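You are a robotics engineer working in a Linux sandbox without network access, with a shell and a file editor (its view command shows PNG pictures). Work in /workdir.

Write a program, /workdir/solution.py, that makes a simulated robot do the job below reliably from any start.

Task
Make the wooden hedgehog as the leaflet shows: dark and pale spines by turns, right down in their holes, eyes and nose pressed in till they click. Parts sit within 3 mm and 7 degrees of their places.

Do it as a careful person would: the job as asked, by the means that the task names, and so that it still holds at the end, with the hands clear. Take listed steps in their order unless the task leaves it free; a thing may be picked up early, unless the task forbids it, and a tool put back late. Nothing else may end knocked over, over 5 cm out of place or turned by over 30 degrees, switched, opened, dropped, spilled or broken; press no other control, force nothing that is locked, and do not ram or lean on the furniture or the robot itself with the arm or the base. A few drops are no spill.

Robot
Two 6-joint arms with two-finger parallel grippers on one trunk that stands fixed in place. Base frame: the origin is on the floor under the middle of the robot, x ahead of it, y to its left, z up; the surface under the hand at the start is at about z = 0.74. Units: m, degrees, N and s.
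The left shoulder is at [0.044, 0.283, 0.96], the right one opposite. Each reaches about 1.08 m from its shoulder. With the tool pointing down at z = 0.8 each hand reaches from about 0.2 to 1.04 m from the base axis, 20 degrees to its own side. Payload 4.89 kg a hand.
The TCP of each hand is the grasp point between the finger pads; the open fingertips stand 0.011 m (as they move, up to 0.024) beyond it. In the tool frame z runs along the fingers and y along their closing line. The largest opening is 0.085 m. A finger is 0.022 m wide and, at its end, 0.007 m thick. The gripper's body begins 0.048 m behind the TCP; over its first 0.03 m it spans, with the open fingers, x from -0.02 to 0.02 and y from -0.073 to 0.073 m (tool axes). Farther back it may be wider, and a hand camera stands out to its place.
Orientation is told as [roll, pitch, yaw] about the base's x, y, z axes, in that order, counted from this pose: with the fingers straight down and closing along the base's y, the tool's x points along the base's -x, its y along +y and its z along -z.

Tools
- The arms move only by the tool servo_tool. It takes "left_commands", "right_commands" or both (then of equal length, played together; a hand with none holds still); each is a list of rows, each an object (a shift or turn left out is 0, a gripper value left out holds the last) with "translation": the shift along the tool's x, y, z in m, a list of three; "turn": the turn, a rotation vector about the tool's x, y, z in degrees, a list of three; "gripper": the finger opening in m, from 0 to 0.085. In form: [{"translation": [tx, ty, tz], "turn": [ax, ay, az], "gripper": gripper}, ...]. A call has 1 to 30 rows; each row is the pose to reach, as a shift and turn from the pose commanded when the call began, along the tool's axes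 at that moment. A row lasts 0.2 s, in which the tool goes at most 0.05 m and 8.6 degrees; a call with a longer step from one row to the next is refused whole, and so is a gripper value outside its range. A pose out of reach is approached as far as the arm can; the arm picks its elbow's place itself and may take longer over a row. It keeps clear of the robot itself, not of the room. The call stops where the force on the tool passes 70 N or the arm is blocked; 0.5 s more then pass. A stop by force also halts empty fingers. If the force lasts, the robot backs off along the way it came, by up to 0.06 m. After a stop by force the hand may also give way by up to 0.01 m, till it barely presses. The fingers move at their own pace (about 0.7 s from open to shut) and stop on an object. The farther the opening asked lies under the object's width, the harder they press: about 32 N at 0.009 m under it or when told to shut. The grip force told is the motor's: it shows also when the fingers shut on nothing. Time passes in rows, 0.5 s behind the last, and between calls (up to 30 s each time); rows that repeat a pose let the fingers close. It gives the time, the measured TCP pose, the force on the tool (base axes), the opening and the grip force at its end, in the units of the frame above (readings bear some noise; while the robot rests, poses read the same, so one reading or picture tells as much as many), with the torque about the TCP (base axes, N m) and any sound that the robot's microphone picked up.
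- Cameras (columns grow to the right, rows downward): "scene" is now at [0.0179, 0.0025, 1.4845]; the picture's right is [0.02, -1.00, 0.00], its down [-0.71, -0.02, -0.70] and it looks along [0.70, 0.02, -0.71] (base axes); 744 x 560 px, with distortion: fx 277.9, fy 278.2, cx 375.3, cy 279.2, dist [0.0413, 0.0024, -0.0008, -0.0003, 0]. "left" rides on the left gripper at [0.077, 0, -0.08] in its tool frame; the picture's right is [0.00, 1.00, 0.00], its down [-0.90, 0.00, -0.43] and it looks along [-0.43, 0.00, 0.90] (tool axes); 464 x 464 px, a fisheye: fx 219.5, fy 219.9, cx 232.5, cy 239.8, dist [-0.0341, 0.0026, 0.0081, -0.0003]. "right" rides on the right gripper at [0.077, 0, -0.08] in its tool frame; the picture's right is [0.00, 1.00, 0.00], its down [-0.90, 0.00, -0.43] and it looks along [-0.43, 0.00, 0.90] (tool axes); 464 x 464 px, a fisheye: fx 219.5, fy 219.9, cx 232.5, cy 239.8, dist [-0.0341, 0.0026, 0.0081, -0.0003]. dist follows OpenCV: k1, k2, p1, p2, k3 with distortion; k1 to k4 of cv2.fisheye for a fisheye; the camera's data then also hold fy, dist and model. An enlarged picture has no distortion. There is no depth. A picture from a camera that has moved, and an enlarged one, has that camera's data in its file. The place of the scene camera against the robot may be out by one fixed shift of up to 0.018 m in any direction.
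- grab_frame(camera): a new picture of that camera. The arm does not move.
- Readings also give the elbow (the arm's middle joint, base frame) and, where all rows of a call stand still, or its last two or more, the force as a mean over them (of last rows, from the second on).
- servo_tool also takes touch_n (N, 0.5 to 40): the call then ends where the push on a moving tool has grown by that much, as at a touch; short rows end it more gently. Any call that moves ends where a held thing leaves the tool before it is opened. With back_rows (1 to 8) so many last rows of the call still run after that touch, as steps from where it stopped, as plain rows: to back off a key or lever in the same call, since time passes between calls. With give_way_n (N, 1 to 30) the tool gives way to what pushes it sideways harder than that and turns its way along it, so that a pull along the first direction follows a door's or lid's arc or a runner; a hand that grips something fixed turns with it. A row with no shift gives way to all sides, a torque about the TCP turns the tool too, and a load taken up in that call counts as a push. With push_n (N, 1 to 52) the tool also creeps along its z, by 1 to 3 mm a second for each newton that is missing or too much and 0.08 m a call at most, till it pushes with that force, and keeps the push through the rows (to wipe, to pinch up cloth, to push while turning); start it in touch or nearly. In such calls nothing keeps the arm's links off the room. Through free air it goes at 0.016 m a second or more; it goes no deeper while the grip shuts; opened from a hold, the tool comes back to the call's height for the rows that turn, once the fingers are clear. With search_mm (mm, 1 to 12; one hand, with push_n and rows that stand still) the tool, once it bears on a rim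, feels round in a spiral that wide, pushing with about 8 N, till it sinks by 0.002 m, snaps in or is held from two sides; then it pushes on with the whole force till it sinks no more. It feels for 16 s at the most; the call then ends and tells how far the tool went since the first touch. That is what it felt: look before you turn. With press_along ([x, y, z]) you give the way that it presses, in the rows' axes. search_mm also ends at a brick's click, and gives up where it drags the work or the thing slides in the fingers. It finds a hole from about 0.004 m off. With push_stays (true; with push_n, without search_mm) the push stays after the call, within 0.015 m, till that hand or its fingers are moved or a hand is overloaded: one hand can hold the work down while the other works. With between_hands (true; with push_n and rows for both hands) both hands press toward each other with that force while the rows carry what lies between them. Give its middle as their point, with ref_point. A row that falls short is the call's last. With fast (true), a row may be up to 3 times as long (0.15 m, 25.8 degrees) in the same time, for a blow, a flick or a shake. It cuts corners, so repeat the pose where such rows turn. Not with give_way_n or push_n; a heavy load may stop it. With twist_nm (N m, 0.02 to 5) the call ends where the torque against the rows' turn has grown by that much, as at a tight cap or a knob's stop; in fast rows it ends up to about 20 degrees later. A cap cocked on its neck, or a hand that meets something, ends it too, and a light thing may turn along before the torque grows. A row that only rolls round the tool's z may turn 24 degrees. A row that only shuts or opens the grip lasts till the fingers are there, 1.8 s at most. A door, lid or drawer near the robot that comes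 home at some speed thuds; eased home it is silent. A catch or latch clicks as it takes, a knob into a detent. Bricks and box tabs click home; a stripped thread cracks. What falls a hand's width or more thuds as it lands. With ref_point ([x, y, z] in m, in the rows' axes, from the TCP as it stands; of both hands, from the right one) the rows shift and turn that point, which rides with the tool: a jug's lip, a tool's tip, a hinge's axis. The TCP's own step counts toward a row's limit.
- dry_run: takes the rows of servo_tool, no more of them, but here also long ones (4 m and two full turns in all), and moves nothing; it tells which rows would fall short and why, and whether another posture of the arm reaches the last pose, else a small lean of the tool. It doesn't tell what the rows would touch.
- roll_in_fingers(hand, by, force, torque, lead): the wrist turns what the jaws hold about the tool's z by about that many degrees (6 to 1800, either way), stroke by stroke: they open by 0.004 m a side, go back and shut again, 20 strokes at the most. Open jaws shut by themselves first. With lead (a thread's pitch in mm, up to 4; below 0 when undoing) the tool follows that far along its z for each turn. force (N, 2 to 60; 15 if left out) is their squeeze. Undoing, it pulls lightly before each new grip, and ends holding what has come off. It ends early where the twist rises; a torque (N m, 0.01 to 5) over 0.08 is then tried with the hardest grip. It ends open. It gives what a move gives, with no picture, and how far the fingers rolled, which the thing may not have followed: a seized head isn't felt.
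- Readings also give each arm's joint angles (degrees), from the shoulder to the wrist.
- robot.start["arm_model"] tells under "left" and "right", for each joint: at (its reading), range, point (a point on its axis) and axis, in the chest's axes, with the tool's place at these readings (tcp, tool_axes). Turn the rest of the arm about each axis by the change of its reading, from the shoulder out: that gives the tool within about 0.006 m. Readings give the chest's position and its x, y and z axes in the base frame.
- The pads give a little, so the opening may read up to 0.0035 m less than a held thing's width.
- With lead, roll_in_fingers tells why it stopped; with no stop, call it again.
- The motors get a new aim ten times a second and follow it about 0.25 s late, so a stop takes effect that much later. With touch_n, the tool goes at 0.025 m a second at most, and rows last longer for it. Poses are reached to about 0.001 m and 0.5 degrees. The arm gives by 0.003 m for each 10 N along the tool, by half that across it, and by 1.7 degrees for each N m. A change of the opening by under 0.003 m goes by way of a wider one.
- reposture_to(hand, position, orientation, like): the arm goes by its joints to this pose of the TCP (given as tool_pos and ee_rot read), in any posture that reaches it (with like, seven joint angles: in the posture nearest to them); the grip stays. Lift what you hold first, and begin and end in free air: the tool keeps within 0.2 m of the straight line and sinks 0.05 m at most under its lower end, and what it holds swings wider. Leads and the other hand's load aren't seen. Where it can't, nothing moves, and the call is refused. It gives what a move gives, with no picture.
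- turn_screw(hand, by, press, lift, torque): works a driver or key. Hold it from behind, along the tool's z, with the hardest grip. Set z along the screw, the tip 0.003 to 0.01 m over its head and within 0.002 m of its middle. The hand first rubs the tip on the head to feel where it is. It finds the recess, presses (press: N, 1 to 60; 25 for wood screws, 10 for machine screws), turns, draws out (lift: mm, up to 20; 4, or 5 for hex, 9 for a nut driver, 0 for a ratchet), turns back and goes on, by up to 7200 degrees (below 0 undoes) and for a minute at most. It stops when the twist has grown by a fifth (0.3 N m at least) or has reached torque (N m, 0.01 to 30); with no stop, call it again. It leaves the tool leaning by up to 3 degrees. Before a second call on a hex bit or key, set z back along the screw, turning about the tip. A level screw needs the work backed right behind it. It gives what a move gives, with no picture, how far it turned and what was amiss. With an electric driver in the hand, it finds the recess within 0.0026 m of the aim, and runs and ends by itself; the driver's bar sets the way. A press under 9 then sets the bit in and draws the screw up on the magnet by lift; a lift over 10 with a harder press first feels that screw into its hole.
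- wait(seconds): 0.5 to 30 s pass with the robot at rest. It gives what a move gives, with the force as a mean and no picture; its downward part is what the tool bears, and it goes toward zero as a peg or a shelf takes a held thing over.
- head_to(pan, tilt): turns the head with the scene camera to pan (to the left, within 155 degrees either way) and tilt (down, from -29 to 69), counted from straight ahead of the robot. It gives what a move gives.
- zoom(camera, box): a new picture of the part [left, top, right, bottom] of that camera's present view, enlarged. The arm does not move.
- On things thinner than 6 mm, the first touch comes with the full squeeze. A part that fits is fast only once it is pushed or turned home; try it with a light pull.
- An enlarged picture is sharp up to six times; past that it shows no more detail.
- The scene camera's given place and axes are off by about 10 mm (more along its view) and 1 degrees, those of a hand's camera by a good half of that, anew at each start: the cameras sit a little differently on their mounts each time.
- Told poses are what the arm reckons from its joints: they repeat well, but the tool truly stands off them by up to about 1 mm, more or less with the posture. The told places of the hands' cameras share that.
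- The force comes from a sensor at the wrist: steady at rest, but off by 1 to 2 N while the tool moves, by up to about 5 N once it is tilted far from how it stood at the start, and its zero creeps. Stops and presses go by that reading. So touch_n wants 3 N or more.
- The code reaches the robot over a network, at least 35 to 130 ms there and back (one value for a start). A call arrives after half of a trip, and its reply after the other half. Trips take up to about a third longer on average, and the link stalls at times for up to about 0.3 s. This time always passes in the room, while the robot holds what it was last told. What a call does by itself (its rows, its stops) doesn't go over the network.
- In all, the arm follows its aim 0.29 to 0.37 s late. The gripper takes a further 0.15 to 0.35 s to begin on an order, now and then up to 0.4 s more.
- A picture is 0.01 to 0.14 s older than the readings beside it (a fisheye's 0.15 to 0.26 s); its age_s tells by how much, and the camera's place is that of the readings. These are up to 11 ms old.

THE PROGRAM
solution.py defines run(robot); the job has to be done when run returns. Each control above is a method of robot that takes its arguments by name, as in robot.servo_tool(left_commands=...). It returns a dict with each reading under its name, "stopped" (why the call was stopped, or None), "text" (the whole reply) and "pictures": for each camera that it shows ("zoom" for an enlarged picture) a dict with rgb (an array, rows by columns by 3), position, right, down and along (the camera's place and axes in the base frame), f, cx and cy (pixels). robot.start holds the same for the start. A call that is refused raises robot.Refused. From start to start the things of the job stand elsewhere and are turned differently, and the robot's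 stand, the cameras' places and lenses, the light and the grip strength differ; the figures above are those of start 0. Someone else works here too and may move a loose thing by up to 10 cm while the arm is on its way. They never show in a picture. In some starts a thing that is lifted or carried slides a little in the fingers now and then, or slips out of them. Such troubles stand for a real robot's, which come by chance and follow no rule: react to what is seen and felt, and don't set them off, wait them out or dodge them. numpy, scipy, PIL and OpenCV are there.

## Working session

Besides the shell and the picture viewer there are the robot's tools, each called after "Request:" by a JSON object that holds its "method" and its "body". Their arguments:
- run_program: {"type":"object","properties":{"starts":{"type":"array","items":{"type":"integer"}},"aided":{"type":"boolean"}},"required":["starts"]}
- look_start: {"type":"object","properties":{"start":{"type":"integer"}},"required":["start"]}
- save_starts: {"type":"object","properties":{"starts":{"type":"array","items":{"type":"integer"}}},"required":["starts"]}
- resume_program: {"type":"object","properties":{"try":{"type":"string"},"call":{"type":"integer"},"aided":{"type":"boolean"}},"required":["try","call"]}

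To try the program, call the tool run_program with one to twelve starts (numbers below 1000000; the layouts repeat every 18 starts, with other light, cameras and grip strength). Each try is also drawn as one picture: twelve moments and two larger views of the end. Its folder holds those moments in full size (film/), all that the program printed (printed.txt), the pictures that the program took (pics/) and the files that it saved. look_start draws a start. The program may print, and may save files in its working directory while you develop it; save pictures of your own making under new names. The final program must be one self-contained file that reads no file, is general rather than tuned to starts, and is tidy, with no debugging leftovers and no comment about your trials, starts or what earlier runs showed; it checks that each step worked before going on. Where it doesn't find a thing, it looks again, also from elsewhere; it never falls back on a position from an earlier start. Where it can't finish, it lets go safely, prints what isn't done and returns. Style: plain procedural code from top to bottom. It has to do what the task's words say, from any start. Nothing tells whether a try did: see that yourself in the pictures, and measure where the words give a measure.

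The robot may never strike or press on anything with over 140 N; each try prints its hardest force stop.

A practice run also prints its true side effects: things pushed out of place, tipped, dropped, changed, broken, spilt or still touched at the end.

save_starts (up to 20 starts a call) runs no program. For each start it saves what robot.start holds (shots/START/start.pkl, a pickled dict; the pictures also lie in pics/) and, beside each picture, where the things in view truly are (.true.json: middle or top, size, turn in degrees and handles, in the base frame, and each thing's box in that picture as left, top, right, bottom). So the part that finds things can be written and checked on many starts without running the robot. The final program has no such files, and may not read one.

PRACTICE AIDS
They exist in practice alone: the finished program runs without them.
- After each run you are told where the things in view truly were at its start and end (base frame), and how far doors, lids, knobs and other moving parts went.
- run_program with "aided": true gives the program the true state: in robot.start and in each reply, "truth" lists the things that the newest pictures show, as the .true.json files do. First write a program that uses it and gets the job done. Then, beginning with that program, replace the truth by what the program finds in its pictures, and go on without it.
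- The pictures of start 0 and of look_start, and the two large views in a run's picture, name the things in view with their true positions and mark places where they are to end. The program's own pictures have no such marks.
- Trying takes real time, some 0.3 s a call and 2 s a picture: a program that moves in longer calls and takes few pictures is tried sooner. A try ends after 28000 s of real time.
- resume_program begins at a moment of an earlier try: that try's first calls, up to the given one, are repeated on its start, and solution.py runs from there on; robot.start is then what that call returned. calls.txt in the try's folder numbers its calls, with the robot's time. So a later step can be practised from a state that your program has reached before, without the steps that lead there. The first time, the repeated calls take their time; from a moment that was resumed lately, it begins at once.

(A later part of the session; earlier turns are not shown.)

View /workdir/runs/025_start216/film.png

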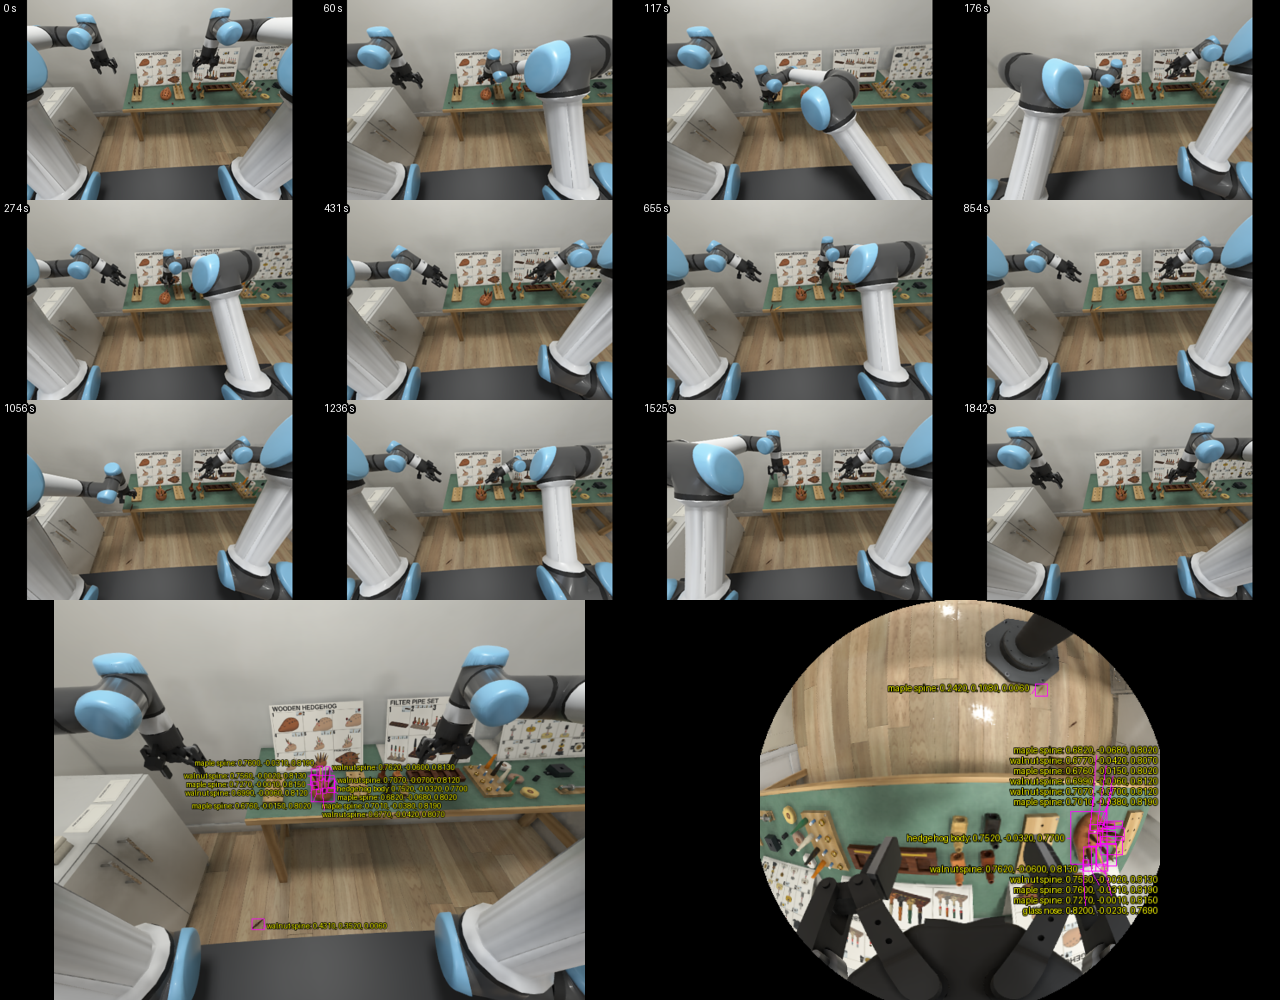

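```bash
cd /workdir; sed -n 170,330p runs/025_start216/calls.txt | cut -c1-150; cat dev/v.py; cat dev/log.py
```

```text
170 308.0 s servo_tool
171 312.1 s servo_tool
172 313.7 s servo_tool
173 315.3 s servo_tool
174 318.0 s servo_tool
175 318.1 s zoom
176 321.8 s servo_tool
177 323.7 s servo_tool
178 326.1 s servo_tool
179 328.7 s servo_tool
180 328.9 s zoom
181 330.6 s servo_tool
182 330.7 s zoom
183 330.9 s zoom
184 331.2 s zoom
185 331.4 s zoom
186 334.3 s servo_tool
187 335.9 s servo_tool
188 338.3 s servo_tool
189 340.3 s servo_tool
190 340.4 s zoom
191 345.9 s servo_tool
192 350.8 s servo_tool
193 350.9 s zoom
194 354.6 s servo_tool
195 356.1 s servo_tool
196 358.5 s servo_tool
197 361.7 s servo_tool
198 361.9 s zoom
199 363.6 s servo_tool
200 363.8 s zoom
201 364.0 s zoom
202 364.2 s zoom
203 364.4 s zoom
204 367.2 s servo_tool
205 368.8 s servo_tool
206 370.7 s servo_tool
207 372.7 s servo_tool
208 373.2 s zoom
209 377.2 s servo_tool
210 377.3 s zoom
211 381.0 s servo_tool
212 382.4 s servo_tool
213 384.9 s servo_tool
214 387.9 s servo_tool
215 388.0 s zoom
216 389.7 s servo_tool
217 389.9 s zoom
218 390.0 s zoom
219 390.2 s zoom
220 390.4 s zoom
221 393.4 s servo_tool
222 395.0 s servo_tool
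223 396.8 s servo_tool
224 398.9 s servo_tool
225 399.0 s zoom
226 403.3 s servo_tool
227 403.4 s zoom
228 407.1 s servo_tool
229 408.7 s servo_tool
230 411.2 s servo_tool
231 414.2 s servo_tool
232 414.3 s zoom
233 416.0 s servo_tool
234 416.2 s zoom
235 416.4 s zoom
236 416.6 s zoom
237 416.8 s zoom
238 419.7 s servo_tool
239 421.4 s servo_tool
240 423.0 s servo_tool
241 425.1 s servo_tool
242 425.2 s zoom
243 431.0 s servo_tool
244 436.5 s servo_tool
245 436.6 s zoom
246 440.3 s servo_tool
247 441.9 s servo_tool
248 444.4 s servo_tool
249 446.8 s servo_tool
250 446.9 s zoom
251 448.6 s servo_tool
252 448.7 s zoom
253 449.0 s zoom
254 449.1 s zoom
255 449.3 s zoom
256 452.2 s servo_tool
257 453.8 s servo_tool
258 455.7 s servo_tool
259 457.7 s servo_tool
260 457.8 s zoom
261 461.6 s servo_tool
262 461.7 s zoom
263 465.4 s servo_tool
264 466.8 s servo_tool
265 469.4 s servo_tool
266 473.8 s servo_tool
267 474.0 s zoom
268 475.6 s servo_tool
269 475.8 s zoom
270 476.0 s zoom
271 476.1 s zoom
272 476.3 s zoom
273 479.4 s servo_tool
274 481.1 s servo_tool
275 483.3 s servo_tool
276 485.2 s servo_tool
277 485.3 s zoom
278 488.6 s servo_tool
279 488.8 s zoom
280 490.9 s servo_tool
281 491.1 s zoom
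282 493.4 s servo_tool
283 495.4 s servo_tool
284 495.5 s zoom
285 497.9 s servo_tool
286 498.1 s zoom
287 500.2 s servo_tool
288 502.2 s servo_tool
289 502.4 s zoom
290 504.8 s servo_tool
291 504.9 s zoom
292 506.6 s servo_tool
293 506.7 s zoom
294 506.9 s zoom
295 507.2 s zoom
296 507.4 s zoom
297 510.9 s servo_tool
298 512.5 s servo_tool
299 514.8 s servo_tool
300 516.4 s servo_tool
301 517.8 s servo_tool
302 519.9 s servo_tool
303 520.0 s zoom
304 524.0 s servo_tool
305 524.1 s zoom
306 527.8 s servo_tool
307 529.2 s servo_tool
308 531.6 s servo_tool
309 534.1 s servo_tool
310 534.3 s zoom
311 535.9 s servo_tool
312 536.0 s zoom
313 536.2 s zoom
314 536.4 s zoom
315 536.6 s zoom
316 539.5 s servo_tool
317 541.1 s servo_tool
318 543.0 s servo_tool
319 545.0 s servo_tool
320 545.2 s zoom
321 550.9 s servo_tool
322 555.9 s servo_tool
323 556.1 s zoom
324 559.7 s servo_tool
325 561.1 s servo_tool
326 563.6 s servo_tool
327 567.4 s servo_tool
328 567.6 s zoom
329 569.3 s servo_tool
330 569.5 s zoom
exec(open('/workdir/dev/off.py').read())
ims=[]
L=runlog(sys.argv[1])
for i in map(int,sys.argv[2].split(',')):
    z=L[i]; im=z['picture']['rgb'][:,:,::-1].copy(); k=int(sys.argv[4])/im.shape[0]
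    im=cv2.resize(im,None,fx=k,fy=k,interpolation=cv2.INTER_AREA)
    for d,q,_ in z['dots'][-1:]:
        for u in d: cv2.circle(im,tuple(int(v*16) for v in (u+.5)*k-.5),8,(0,255,255),-1,cv2.LINE_AA,4)
    cv2.putText(im,'%d %s'%(i,z['tag']),(2,12),0,.45,(255,255,255),1); ims.append(im)
c=int(sys.argv[3]); ims+=[ims[0]*0]*(-len(ims)%c)
cv2.imwrite('/tmp/m.png',np.vstack([np.hstack(ims[i:i+c]) for i in range(0,len(ims),c)]))

# ======== development logging ========
import pickle, time, traceback, copy, inspect as _insp
np.set_printoptions(precision=1, suppress=True, linewidth=200)
DEV = SimpleNamespace(views=[], truth=None, t0=time.time(), n=0, depth=0)

def _f(v):
    if isinstance(v, SimpleNamespace):
        if hasattr(v, "rgb"): return "v%d" % v.id
        if hasattr(v, "put"): return "%s %s -> %s g%s %s m%.1f" % (v.hand, _f(v.part), _f(v.target), _f(v.grasp), _f(v.pick.axes), v.merit)
        if hasattr(v, "foot"): return "%s%s%s" % (v.kind, _f(middle_of(v)), _f(np.degrees(np.arcsin(v.axis[:2]))))
        return "{" + " ".join("%s=%s" % (k, _f(x)) for k, x in v.__dict__.items()) + "}"
    if isinstance(v, np.ndarray):
        if v.shape == (3, 3): return "R" + _f(Rotation.from_matrix(v @ FINGERS_DOWN).as_euler("xyz", degrees=True))
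        return "[" + " ".join("%.1f" % x for x in v) + "]" if v.ndim == 1 and v.size < 13 else "."
    if isinstance(v, (float, np.floating)): return "%.2f" % v
    if isinstance(v, (list, tuple)): return "(" + ",".join(_f(x) for x in v[:8]) + ")"
    return str(v)[:70]

def say(*a):
    with open("log.txt", "a") as f:
        print("%4.0f" % world.reading["time"], " " * DEV.depth, *[x if isinstance(x, str) else _f(x) for x in a], file=f)

def _trace(name, enter=False):
    if name not in globals(): return
    fn = globals()[name]
    def w(*a, **k):
        if enter: say(">" + name, *a)
        DEV.depth += 1
        try: r = fn(*a, **k)
        finally: DEV.depth -= 1
        say(name, *(() if enter else a), "->", r)
        return r
    globals()[name] = w

def _truth(name, near=None):
    T = [t for t in DEV.truth or [] if name in t["name"]]
    out = [np.r_[np.array(t["centre"]) * 1000 - [0, 0, 740], t.get("yaw", 0), t.get("tilt", 0)] for t in T]
    return out if near is None or not out else min(out, key=lambda o: length(o[:3] - near))

_make_view = make_view
def make_view(hand, picture, target):
    v = _make_view(hand, picture, target)
    v.id = len(DEV.views)
    state = copy.deepcopy({k: x for k, x in world.__dict__.items() if k not in ("robot", "reading", "camera", "clutter", "chance")})
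    state["clutter"] = world.clutter
    state["reading"] = {k: x for k, x in world.reading.items() if k not in ("pictures", "arm_model", "truth")}
    state["camera"] = {h: SimpleNamespace(error=c.error.copy(), mat_colour=c.mat_colour, place=c.place, axes=c.axes) for h, c in world.camera.items()}
    DEV.views.append(dict(hand=hand, target=target, picture=dict(picture), state=state, truth=DEV.truth, dots=[], tag=[f.function for f in _insp.stack()[2:7] if f.function not in ("w", "look_at")][0]))
    return v

_fit_shape = fit_shape
def fit_shape(views, shape, pivot, ways, reaches, blockers, solid=False):
    m, p = _fit_shape(views, shape, pivot, ways, reaches, blockers, solid)
    for v in views:
        dots = []
        for cloud, _ in shape:
            c = moved(cloud, pivot, m)
            dots.append(project(v, contour(project(v, c, m[6:]), c, 6)[0], m[6:]))
        DEV.views[v.id]["dots"].append((np.concatenate(dots).astype(np.float32), share_on_edges(p), pivot))
    return m, p

_NAMES = {"dark": "walnut", "pale": "maple", "eye": "eye", "nose": "nose"}
def _fit_logged(fn):
    def w(views, part, *a, **k):
        r = fn(views, part, *a, **k)
        if _insp.stack()[1].function not in ("<genexpr>", "<listcomp>"):
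            c = r[0].foot + r[0].axis * {"eye": 10, "nose": 12.5}.get(part.kind, 38.25)
            t = _truth(_NAMES[part.kind], c)
            say(fn.__name__, views, r, "by", r[0].foot - part.foot, *(("ERR", c - t[:3], "tilt %.0f/%.0f" % (angle_between(r[0].axis, UP), t[4])) if len(t) else ()))
        return r
    return w
fit_part, fit_ball = _fit_logged(fit_part), _fit_logged(fit_ball)

_fit_body = fit_body
def fit_body(views, *a, **k):
    r = _fit_body(views, *a, **k)
    say("fit_body", views, "->", r[:2], *_truth("body"))
    return r

_move = move
def move(hand, stops, **k):
    r = _move(hand, stops, **k)
    p, R = tool_pose(hand)
    e, a = p - stops[-1][0], length(turn_vector(R.T @ stops[-1][1]))
    extra = [l for l in world.reading["text"].split("\n") if "reach" in l or "heard" in l]
    if r or k.get("touch") or length(e) > 2.5 or extra or DEV.verbose:
        say("move", hand, p, R, "off", e, a, "F", np.array(world.reading[hand + "_ft_force"]), "w", opening_of(hand), (r or "")[:60], " ".join(extra)[:100])
    return r
DEV.verbose = False

_set_fingers = set_fingers
def set_fingers(hand, opening):
    _set_fingers(hand, opening)
    say("fingers", opening, "->", opening_of(hand), "F", np.array(world.reading[hand + "_ft_force"]), world.reading[hand + "_grasp_force"], " ".join(l for l in world.reading["text"].split("\n") if "heard" in l))

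for _n in "calibrate find_rack inspect_bead inspect_spine pick_up insert press_home drag_body fill_hole check_work stand_up lay_down".split(): _trace(_n, True)
for _n in "feel_crown find_body plan_drag look_at_load search_spine is_in_hole standing_out".split(): _trace(_n)

_servo = servo
DEV.drop, DEV.rng = 0.0, None
def servo(hand, rows, **options):
    if DEV.rng is None: DEV.rng = np.random.default_rng(int(world.robot.start["pictures"]["left"]["rgb"].sum()) + DEV.seed)
    if world.held[hand] and not options and len(rows) > 3 and DEV.rng.random() < DEV.drop * len(rows) / 25:
        k = DEV.rng.integers(len(rows) - 2); w = opening_of(hand)
        _servo(hand, [dict(r, gripper=min(w + 9, 85) / 1000) if i >= k else r for i, r in enumerate(rows[:k + 3])])
        _servo(hand, [{"gripper": 0}])
        say("INJECTED DROP")
        return "the held thing left the tool"
    return _servo(hand, rows, **options)
DEV.seed = 0

class _Spy:
    def __init__(self, robot): self._r = robot
    def __getattr__(self, n):
        f = getattr(self._r, n)
        if n != "zoom": return f
        def z(**k):
            r = f(**k); DEV.truth = r.get("truth"); return r
        return z

def _tb(fn):
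    def w():
        try: return fn()
        except Exception:
            print(traceback.format_exc()); raise
    return w
survey, make_hedgehog = _tb(survey), _tb(make_hedgehog)
_run = run
def run(robot):
    try:
        _run(_Spy(robot))
    except Exception:
        print(traceback.format_exc())
    pickle.dump(DEV.views, open("log.pkl", "wb"))
    say("cams", *[world.camera[h].error for h in HANDS], *world.origin.values())
    print("END filled", len(world.filled), "views", len(DEV.views), "robot %.0fs real %.0fs" % (world.reading["time"], time.time() - DEV.t0))
```

```bash
cd /workdir && cat > dev/p.py <<'E'
import cv2,glob,sys,numpy as np
run,a,b,c,s=sys.argv[1],*map(int,sys.argv[2:6])
fs=[f for f in sorted(glob.glob(f'/workdir/runs/{run}/pics/*zoom.png')) if a<=int(f.split('/')[-1].split('_')[0])<=b]
ims=[cv2.resize(cv2.imread(f),(s,s),interpolation=cv2.INTER_AREA) for f in fs]
for im,f in zip(ims,fs): cv2.putText(im,f.split('/')[-1].split('_')[0],(4,18),0,.6,(0,255,255),2)
ims+=[ims[0]*0]*(-len(ims)%c)
cv2.imwrite('/tmp/m.png',np.vstack([np.hstack(ims[i:i+c]) for i in range(0,len(ims),c)])); print(len(fs))
E
ls runs/025_start216/pics | grep zoom.png | tr '\n' ' ' | sed 's/_zoom.png//g' | cut -c1-1800; python3 dev/p.py 025_start216 175 262 7 240
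```

```text
003 006 008 011 013 016 023 025 029 032 034 037 039 048 051 053 055 060 062 064 067 071 078 080 081 086 090 097 103 105 106 107 108 113 114 115 121 126 128 130 131 132 136 139 146 152 154 155 156 157 161 163 169 177 181 188 191 198 201 207 213 215 216 217 218 223 227 232 234 235 236 238 243 245 251 253 254 255 256 261 263 269 271 272 273 274 279 283 288 290 291 292 293 299 301 306 308 309 310 311 317 319 321 324 326 329 332 334 335 336 337 344 346 352 354 355 356 357 362 365 371 373 374 375 376 381 383 389 391 392 393 394 401 403 409 411 412 413 414 419 422 428 430 431 432 433 438 440 445 447 448 449 450 456 458 460 462 464 466 467 469 471 472 474 477 478 480 482 483 485 487 488 490 492 494 496 498 501 503 506 508 510 513 515 517 519 521 524 526 529 532 535 538 542 545 547 549 552 555 559 562 564 566 569 572 575 578 583 585 586 587 588 593 595 598 600 602 604 606 609 611 613 615 617 619 621 623 625 627 629 631 634 636 639 641 644 646 649 651 654 656 658 660 662 664 668 670 673 675 677 679 682 684 687 698 700 702 704 706 711 713 714 715 716 726 728 737 739 741 743 745 755 757 759 761 763 770 778 786 796 801 803 804 805 806 811 813 815 817 819 821 823 826 829 831 833 835 838 841 843 846 848 851 853 855 857 859 863 866 869 872 875 878 880 882 884 886 888 890 893 897 900 903 906 909 911 913 916 919 921 923 925 927 929 931 934 936 938 940 942 944 947 949 952 954 957 959 962 964 966 968 971 973 977 979 981 983 986 988 991 993 995 997 999 
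27
```

View /tmp/m.png

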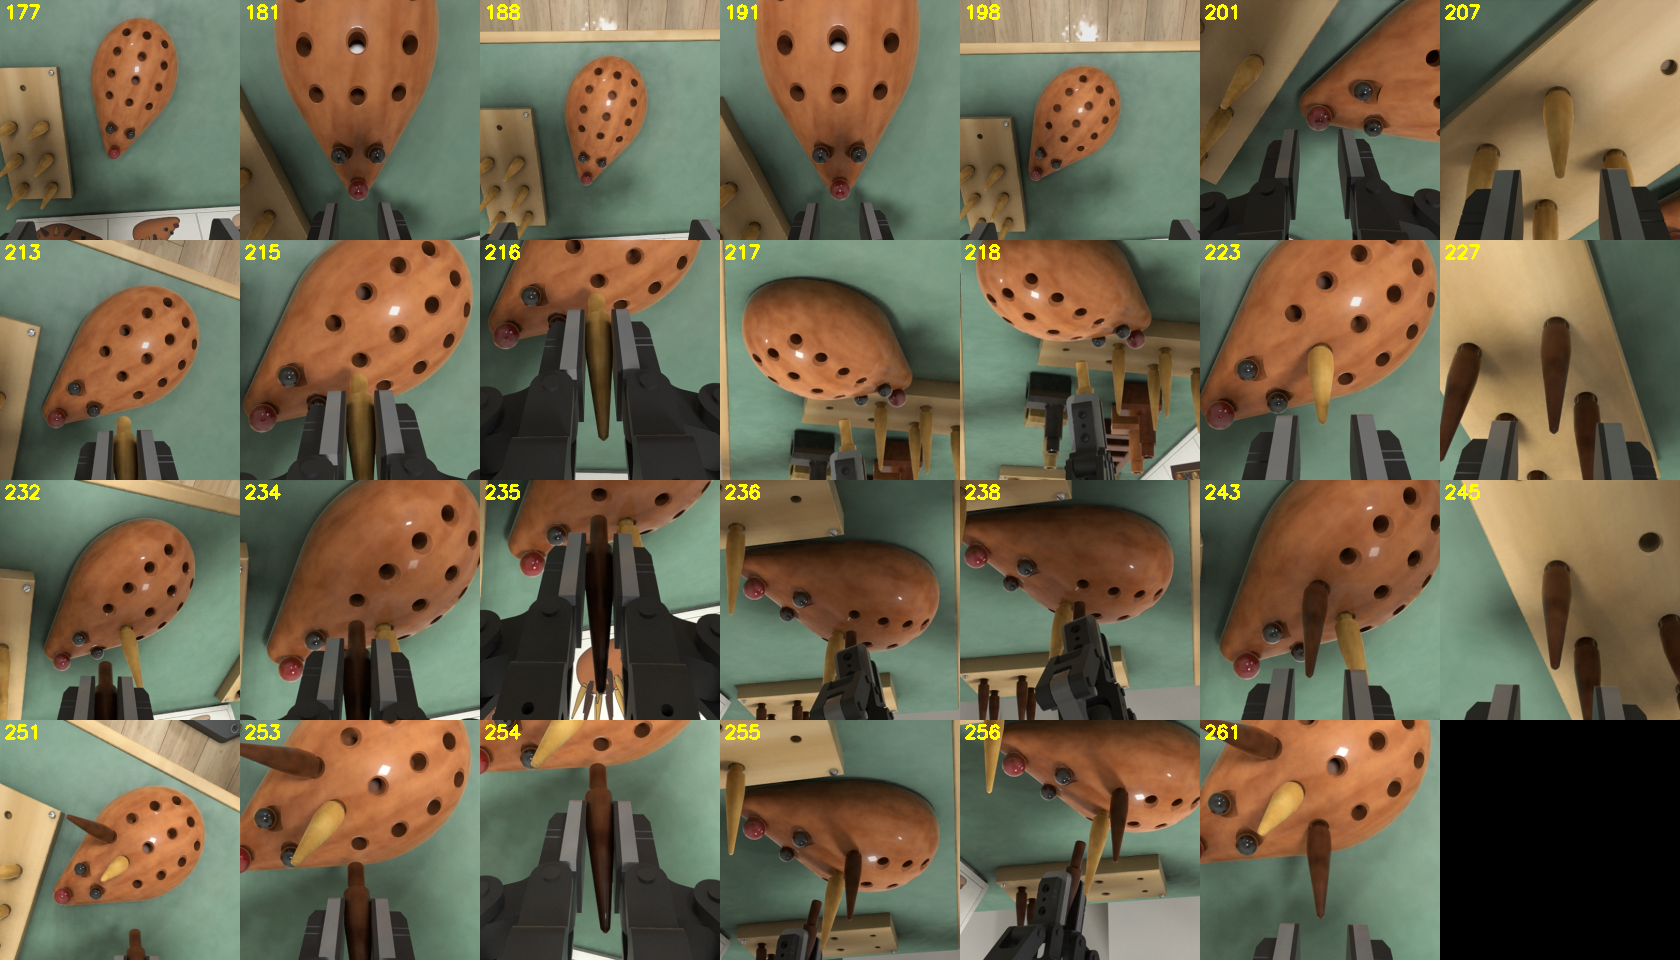

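```bash
cd /workdir && python3 dev/p.py 025_start216 263 383 8 230; cp /tmp/m.png /tmp/m1.png; python3 dev/p.py 025_start216 384 498 8 230
```

```text
47
50
```

View /tmp/m1.png

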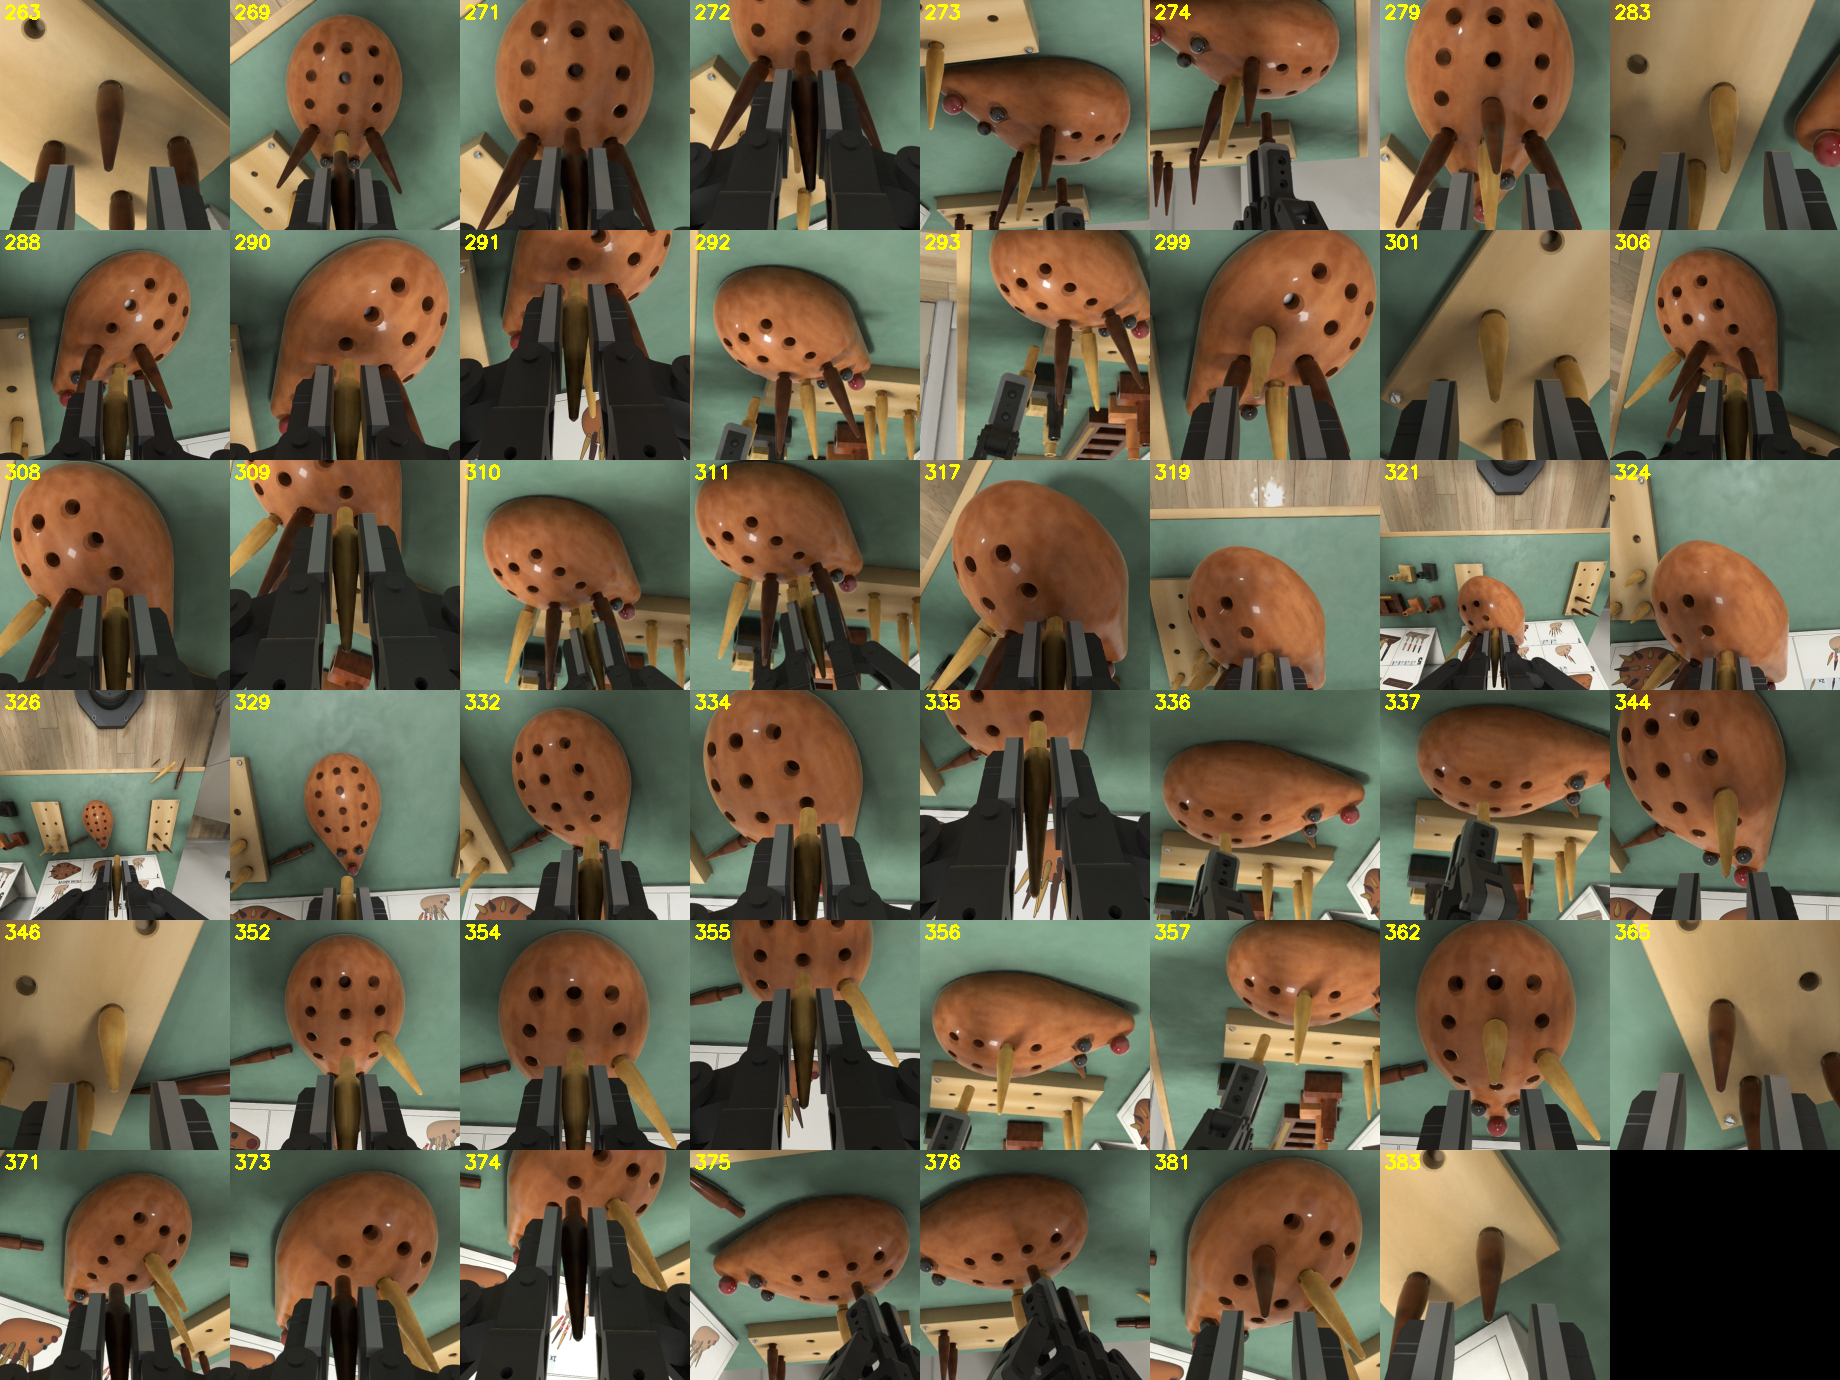

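View /tmp/m.png

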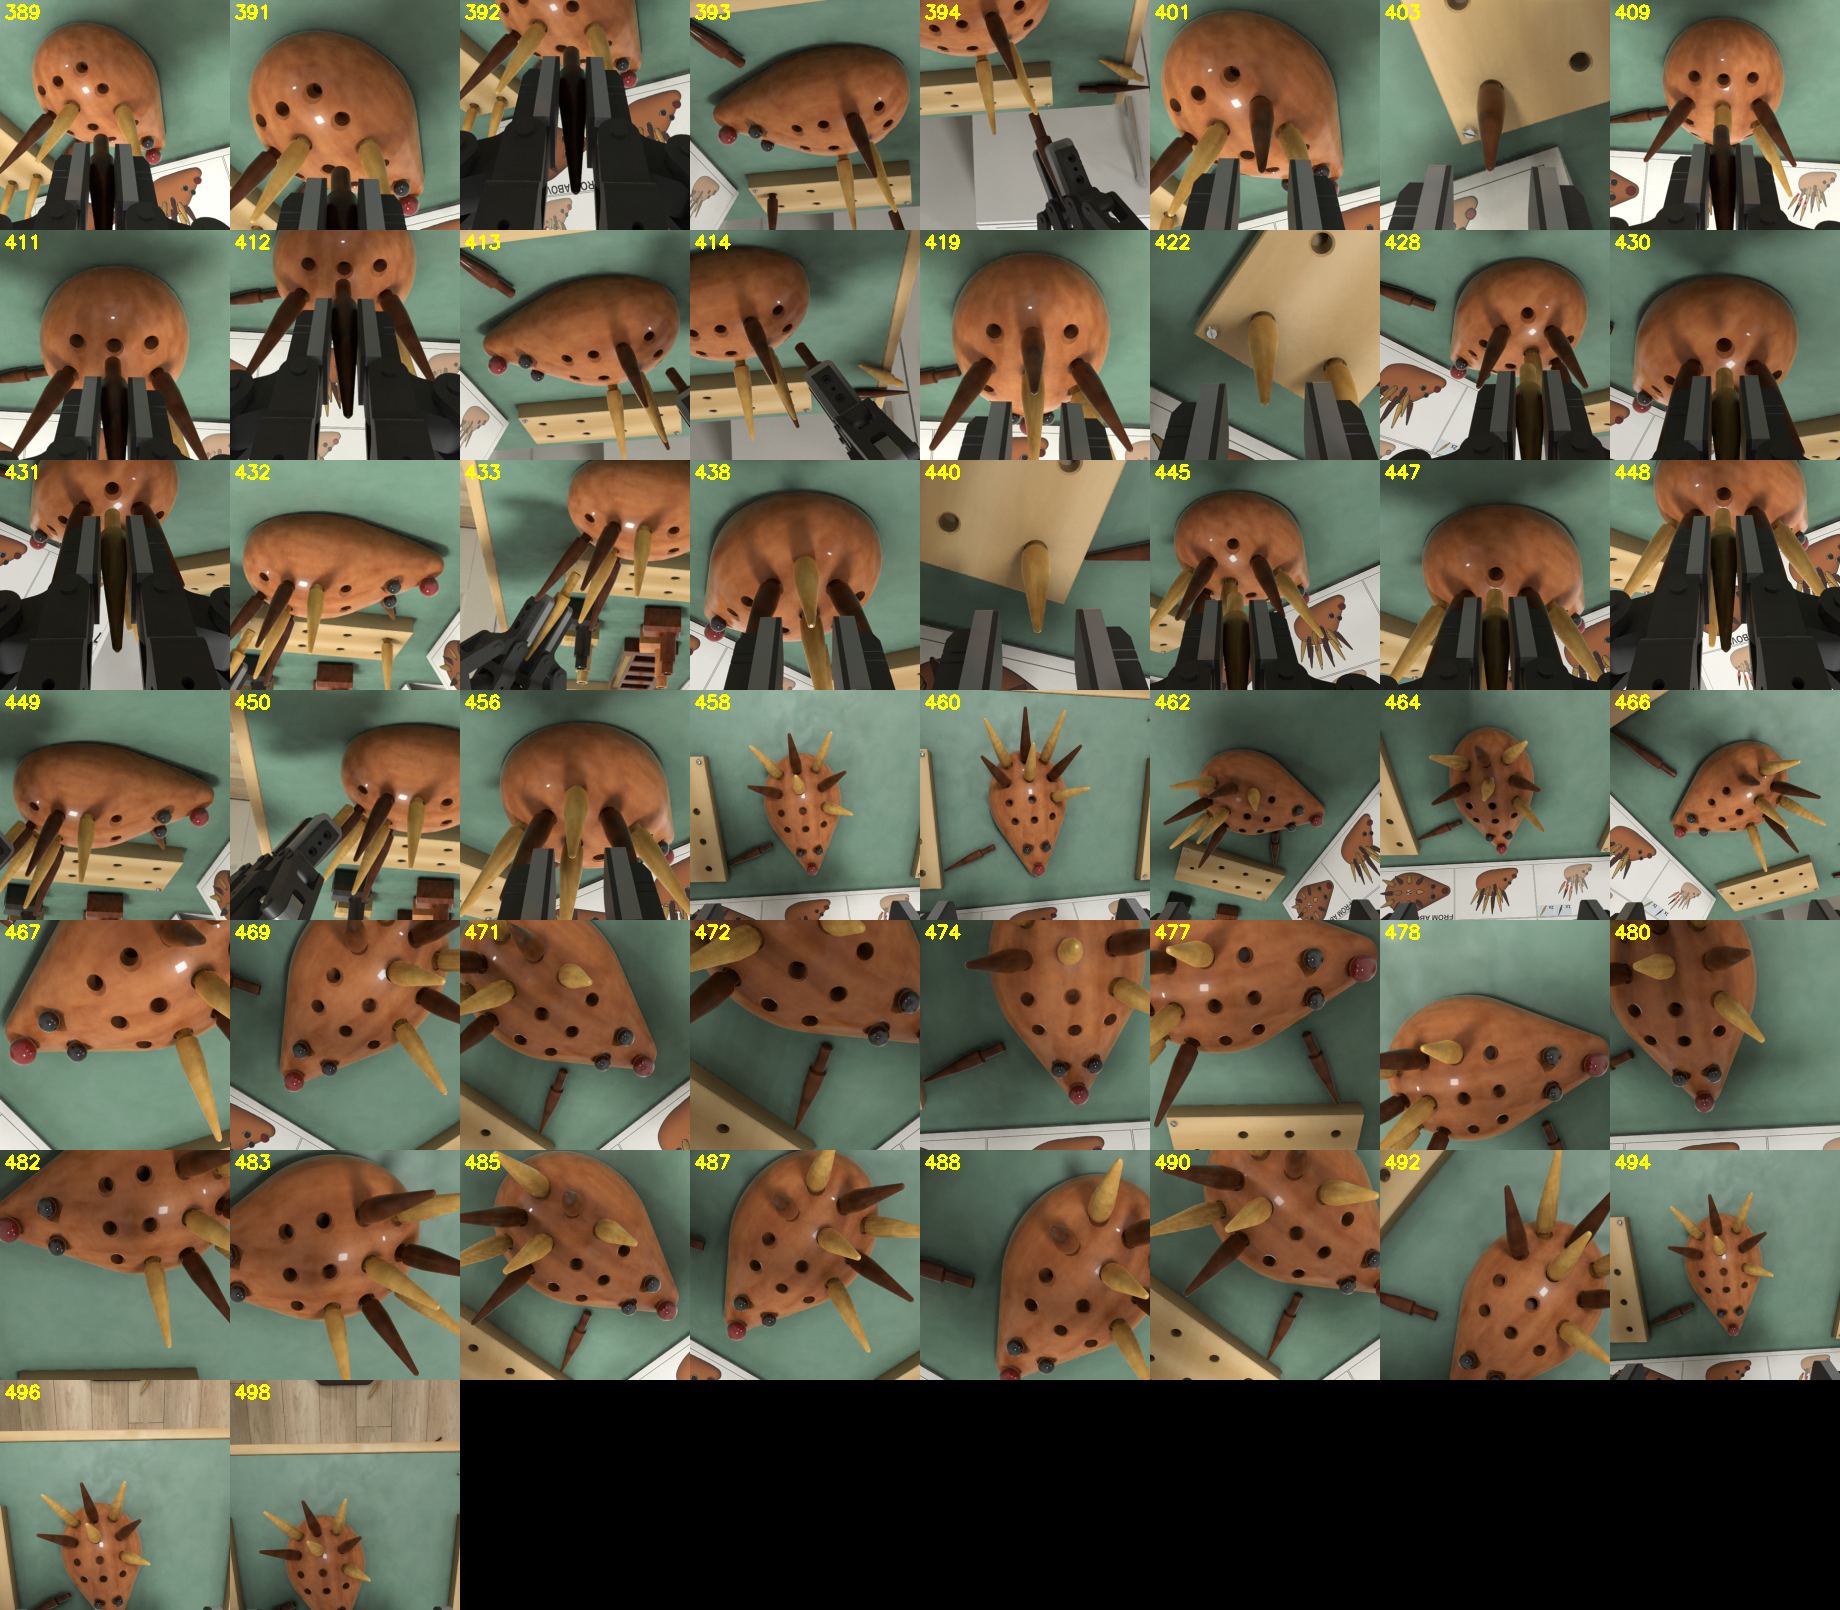

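```bash
cd /workdir && cp solution.py /tmp/final_v1.py && cp -r src /tmp/src_v1 && cat > solution.py <<'E'
import numpy as np
def show(tag, r):
    print(tag, r["right_tool_pos"], r["right_ee_rot"], "F", r["right_ft_force"], "T", r["right_wrist_torque"], r["right_grip_width"], r["stopped"], [l for l in r["text"].split("\n") if "heard" in l])
def truth(robot):
    r = robot.grab_frame(camera="left")
    print([ (t["name"], t["centre"], t.get("yaw"), t.get("tilt")) for t in r["truth"] if "body" in t["name"] or "maple" in t["name"] and t["centre"][2] > 0.8])
def run(robot):
    print(robot.start["text"][:300])
    show("start", robot.start)
    truth(robot)
    show("wait", robot.wait(seconds=0.5))
    for k in range(10):
        show("up%d" % k, robot.servo_tool(right_commands=[{"translation": [0, 0, -0.002]}]*2))
        if k % 2: truth(robot)
E
```

```text
(no output)
```

Request:
{"method": "resume_program", "body": {"try": "025_start216", "call": 274, "aided": true}}

```text
start 216: the program ran to its end; ended at 496 s after 17 calls; force stops 0; side effects: wj spine7 is still touched; picture: runs/026_start216/film.png
truly, at the start (base frame, m): hedgehog body middle [0.754, -0.083, 0.77], turned 164.0 degrees; walnut spine middle [0.74, 0.195, 0.782], turned -90.0 degrees; maple spine middle [0.74, -0.175, 0.782], turned -90.0 degrees; walnut spine middle [0.74, 0.155, 0.782], turned -90.0 degrees; maple spine middle [0.74, -0.215, 0.782], turned -90.0 degrees; walnut spine middle [0.782, 0.195, 0.782], turned -90.0 degrees; maple spine middle [0.782, -0.175, 0.782], turned -90.0 degrees; walnut spine middle [0.782, 0.155, 0.782], turned -90.0 degrees; maple spine middle [0.782, -0.215, 0.782], turned -90.0 degrees; walnut spine middle [0.824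, 0.195, 0.782], turned -90.0 degrees; maple spine middle [0.824, -0.175, 0.782], turned -90.0 degrees; walnut spine middle [0.824, 0.155, 0.782], turned -90.0 degrees; maple spine middle [0.824, -0.215, 0.782], turned -90.0 degrees; glass eye middle [0.609, 0.201, 0.75], turned -90.0 degrees; glass eye middle [0.655, 0.234, 0.75], turned -125.0 degrees; glass nose middle [0.625, -0.123, 0.752], turned -25.0 degrees
truly, at the end (base frame, m): hedgehog body middle [0.692, -0.073, 0.776], turned 148.0 degrees; walnut spine middle [0.682, -0.108, 0.813], turned -46.0 degrees; maple spine middle [0.656, -0.098, 0.817], turned -102.0 degrees; walnut spine middle [0.714, -0.06, 0.822], turned -45.0 degrees; maple spine middle [0.699, -0.086, 0.823], turned -117.0 degrees; walnut spine middle [0.673, -0.072, 0.83], turned -71.0 degrees; maple spine middle [0.782, -0.175, 0.782], turned -90.0 degrees; walnut spine middle [0.782, 0.155, 0.782], turned -90.0 degrees; maple spine middle [0.693, -0.036, 0.833], turned 165.0 degrees; walnut spine middle [0.824, 0.195, 0.782], turned -90.0 degrees; maple spine middle [0.824, -0.175, 0.782], turned -90.0 degrees; walnut spine middle [0.824, 0.155, 0.782], turned -90.0 degrees; glass nose middle [0.75, -0.109, 0.77], turned -76.0 degrees; leaflet middle [0.975, -0.031, 0.873], turned -87.0 degrees; bog oak bowl middle [0.692, -0.314, 0.78], turned -94.0 degrees; briar bowl middle [0.792, -0.316, 0.78], turned -84.0 degrees
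[-0.1, 0.0, -0.01] 0.0119 None []
[('hedgehog body', [0.689, -0.083, 0.77], 143.0, 0), ('maple spine', [0.651, -0.098, 0.815], -106.0, 19), ('maple spine', [0.695, -0.088, 0.819], -122.0, 13), ('maple spine', [0.691, -0.04, 0.82], 168.0, 21)]
wait [0.6902, -0.0315, 0.8292] [-14.0, -13.3, -64.7] F [1.5, 1.5, 8.1] T [-0.08, 0.04, -0.04] 0.0119 None []
up0 [0.6901, -0.0317, 0.8287] [-14.0, -13.3, -64.7] F [1.9, -0.3, 4.3] T [-0.13, -0.03, 0.0] 0.0119 None []
up1 [0.6904, -0.031, 0.8286] [-14.1, -13.2, -64.7] F [0.6, -1.4, -0.1] T [-0.06, -0.06, 0.02] 0.0119 None []
[('hedgehog body', [0.689, -0.082, 0.77], 144.0, 0), ('maple spine', [0.652, -0.098, 0.815], -105.0, 19), ('maple spine', [0.696, -0.087, 0.819], -121.0, 13), ('maple spine', [0.691, -0.04, 0.818], 167.0, 21)]
up2 [0.69, -0.0308, 0.8299] [-14.1, -13.1, -64.7] F [-0.6, -0.4, -3.4] T [0.04, -0.03, 0.0] 0.0119 None []
up3 [0.6902, -0.0303, 0.8324] [-14.0, -13.1, -64.7] F [-0.7, 0.0, -2.8] T [0.04, -0.06, -0.01] 0.0119 None []
[('hedgehog body', [0.69, -0.08, 0.772], 145.0, 2), ('maple spine', [0.653, -0.098, 0.816], -104.0, 21), ('maple spine', [0.696, -0.087, 0.82], -120.0, 14), ('maple spine', [0.691, -0.039, 0.822], 167.0, 19)]
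up4 [0.6903, -0.0292, 0.8337] [-14.1, -13.1, -64.7] F [-0.7, 0.1, -3.2] T [-0.01, -0.07, -0.01] 0.0119 None []
up5 [0.6911, -0.0295, 0.8359] [-14.1, -13.1, -64.7] F [-0.2, 0.6, -3.5] T [-0.06, 0.01, -0.03] 0.0119 None []
[('hedgehog body', [0.691, -0.078, 0.773], 145.0, 5), ('maple spine', [0.654, -0.098, 0.816], -104.0, 23), ('maple spine', [0.697, -0.087, 0.821], -119.0, 16), ('maple spine', [0.692, -0.038, 0.826], 166.0, 18)]
up6 [0.6914, -0.0283, 0.8373] [-14.1, -13.1, -64.7] F [0.1, -0.2, -3.2] T [0.02, 0.03, -0.05] 0.0119 None []
up7 [0.6912, -0.028, 0.8398] [-14.0, -13.1, -64.7] F [-0.2, -0.5, -3.4] T [0.07, 0.0, -0.03] 0.0119 None []
[('hedgehog body', [0.692, -0.075, 0.774], 147.0, 7), ('maple spine', [0.655, -0.098, 0.817], -103.0, 26), ('maple spine', [0.698, -0.086, 0.823], -118.0, 18), ('maple spine', [0.692, -0.037, 0.83], 165.0, 17)]
up8 [0.6915, -0.0268, 0.8412] [-14.1, -13.1, -64.7] F [-0.3, -0.3, -3.0] T [0.07, -0.01, -0.03] 0.0119 None []
up9 [0.6917, -0.0264, 0.8433] [-14.1, -13.1, -64.7] F [-0.9, -0.3, -3.0] T [0.07, -0.08, 0.01] 0.0119 None []
[('hedgehog body', [0.692, -0.073, 0.776], 148.0, 10), ('maple spine', [0.656, -0.098, 0.817], -102.0, 28), ('maple spine', [0.699, -0.086, 0.823], -117.0, 21), ('maple spine', [0.693, -0.036, 0.833], 165.0, 17)]
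```

```bash
cd /workdir && python3 - <<'E'
s=open('solution.py').read()
s=s[:s.index('def run')]+'''def run(robot):
    show("start", robot.start)
    show("open", robot.servo_tool(right_commands=[{"gripper": 0.0165}]))
    truth(robot)
    show("up", robot.servo_tool(right_commands=[{"translation": [0, 0, -z]} for z in (0.004, 0.012, 0.03, 0.05, 0.066, 0.066)]))
    truth(robot)
'''
open('solution.py','w').write(s)
E
python3 - <<'E'
import glob,re
n=0;m=0
for f in sorted(glob.glob('/workdir/runs/0[12]*/log.txt')):
    if int(f.split('/')[-2][:3])<18: continue
    L=open(f).read().split('\n'); i=0
    for i,l in enumerate(L):
        if '>insert' in l:
            j=next((j for j in range(i,len(L)) if re.search(r' insert ->',L[j])),None)
            if j is None: continue
            n+=1
            blk=L[i:j+1]; mv=[b for b in blk if ' move ' in b]
            step=int(l.split()[-1])
            if sum('look_at_load' in b for b in blk)>1 or len(mv)>(3 if step>2 else 1):
                m+=1; print('==',f.split('/')[-2],l.strip(),L[j].strip(),'looks',sum('look_at_load' in b for b in blk),'moves',len(mv))
print(n,m)
E
```

```text
== 018_start12 476   >insert right 3 498   insert -> True looks 2 moves 3
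== 018_start12 541   >insert left 5 568   insert -> True looks 2 moves 3
== 018_start12 580   >insert left 6 596   insert -> True looks 1 moves 4
== 018_start12 611   >insert right 7 650   insert -> True looks 4 moves 5
== 018_start12 667   >insert left 8 710   insert -> True looks 4 moves 8
== 018_start12 757   >insert left 10 826   insert -> True looks 7 moves 11
== 018_start12 892   >insert right 13 923   insert -> True looks 3 moves 4
== 018_start13 774   >insert right 7 794   insert -> True looks 2 moves 3
== 018_start13 936   >insert right 13 973   insert -> True looks 4 moves 5
== 018_start4 288   >insert right 4 325   insert -> True looks 4 moves 5
== 018_start4 341   >insert left 5 362   insert -> True looks 2 moves 3
== 018_start4 404   >insert right 7 440   insert -> True looks 4 moves 5
== 018_start4 581   >insert right 13 602   insert -> True looks 2 moves 3
== 018_start4 613   >insert right 14 636   insert -> True looks 2 moves 3
== 018_start6 1200   >insert right 7 1221   insert -> True looks 2 moves 3
== 018_start6 1258   >insert right 9 1279   insert -> True looks 2 moves 3
== 018_start6 1376   >insert right 13 1398   insert -> True looks 2 moves 3
== 019_start10 235   >insert right 8 272   insert -> True looks 4 moves 5
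== 019_start10 432   >insert right 14 456   insert -> True looks 2 moves 3
== 020_start12 432   >insert left 5 450   insert -> True looks 1 moves 4
== 020_start12 778   >insert right 14 799   insert -> False looks 1 moves 5
== 020_start3 990   >insert left 11 1012   insert -> True looks 1 moves 4
== 021_start15 1086   >insert right 2 1101   insert -> True looks 1 moves 2
== 021_start2 371   >insert left 5 444   insert -> False looks 4 moves 15
== 021_start2 613   >insert right 7 648   insert -> True looks 2 moves 6
== 021_start2 847   >insert right 14 871   insert -> False looks 1 moves 5
== 021_start5 792   >insert left 12 868   insert -> True looks 5 moves 14
== 022_start20 441   >insert left 6 467   insert -> True looks 2 moves 6
== 022_start20 571   >insert left 10 598   insert -> True looks 2 moves 6
== 022_start22 598   >insert right 14 616   insert -> True looks 1 moves 4
== 022_start26 1151   >insert right 14 1191   insert -> True looks 2 moves 6
== 022_start33 950   >insert right 13 971   insert -> True looks 1 moves 4
== 023_start108 115   >insert right 0 128   insert -> True looks 1 moves 2
== 023_start108 546   >insert right 13 578   insert -> True looks 2 moves 5
== 023_start109 747   >insert right 13 834   insert -> False looks 5 moves 15
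== 023_start109 902   >insert right 14 928   insert -> True looks 1 moves 4
== 023_start111 606   >insert right 3 652   insert -> True looks 3 moves 10
== 023_start111 708   >insert left 5 728   insert -> True looks 1 moves 4
== 023_start111 773   >insert right 7 802   insert -> True looks 2 moves 6
== 023_start111 869   >insert right 10 890   insert -> True looks 1 moves 4
== 023_start111 907   >insert left 11 930   insert -> True looks 1 moves 4
== 023_start118 653   >insert right 14 693   insert -> True looks 2 moves 6
== 023_start122 197   >insert right 1 211   insert -> True looks 1 moves 6
== 023_start122 423   >insert right 8 440   insert -> True looks 1 moves 4
== 023_start125 594   >insert left 4 616   insert -> True looks 1 moves 4
== 023_start125 878   >insert right 14 914   insert -> True looks 2 moves 5
== 024_start110 484   >insert left 10 502   insert -> True looks 1 moves 4
== 024_start110 599   >insert right 14 632   insert -> True looks 2 moves 5
== 024_start120 446   >insert left 5 480   insert -> True looks 2 moves 5
== 024_start124 438   >insert left 5 477   insert -> True looks 2 moves 6
== 024_start134 790   >insert right 13 811   insert -> True looks 1 moves 4
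== 024_start143 469   >insert left 4 488   insert -> True looks 1 moves 4
624 52
```

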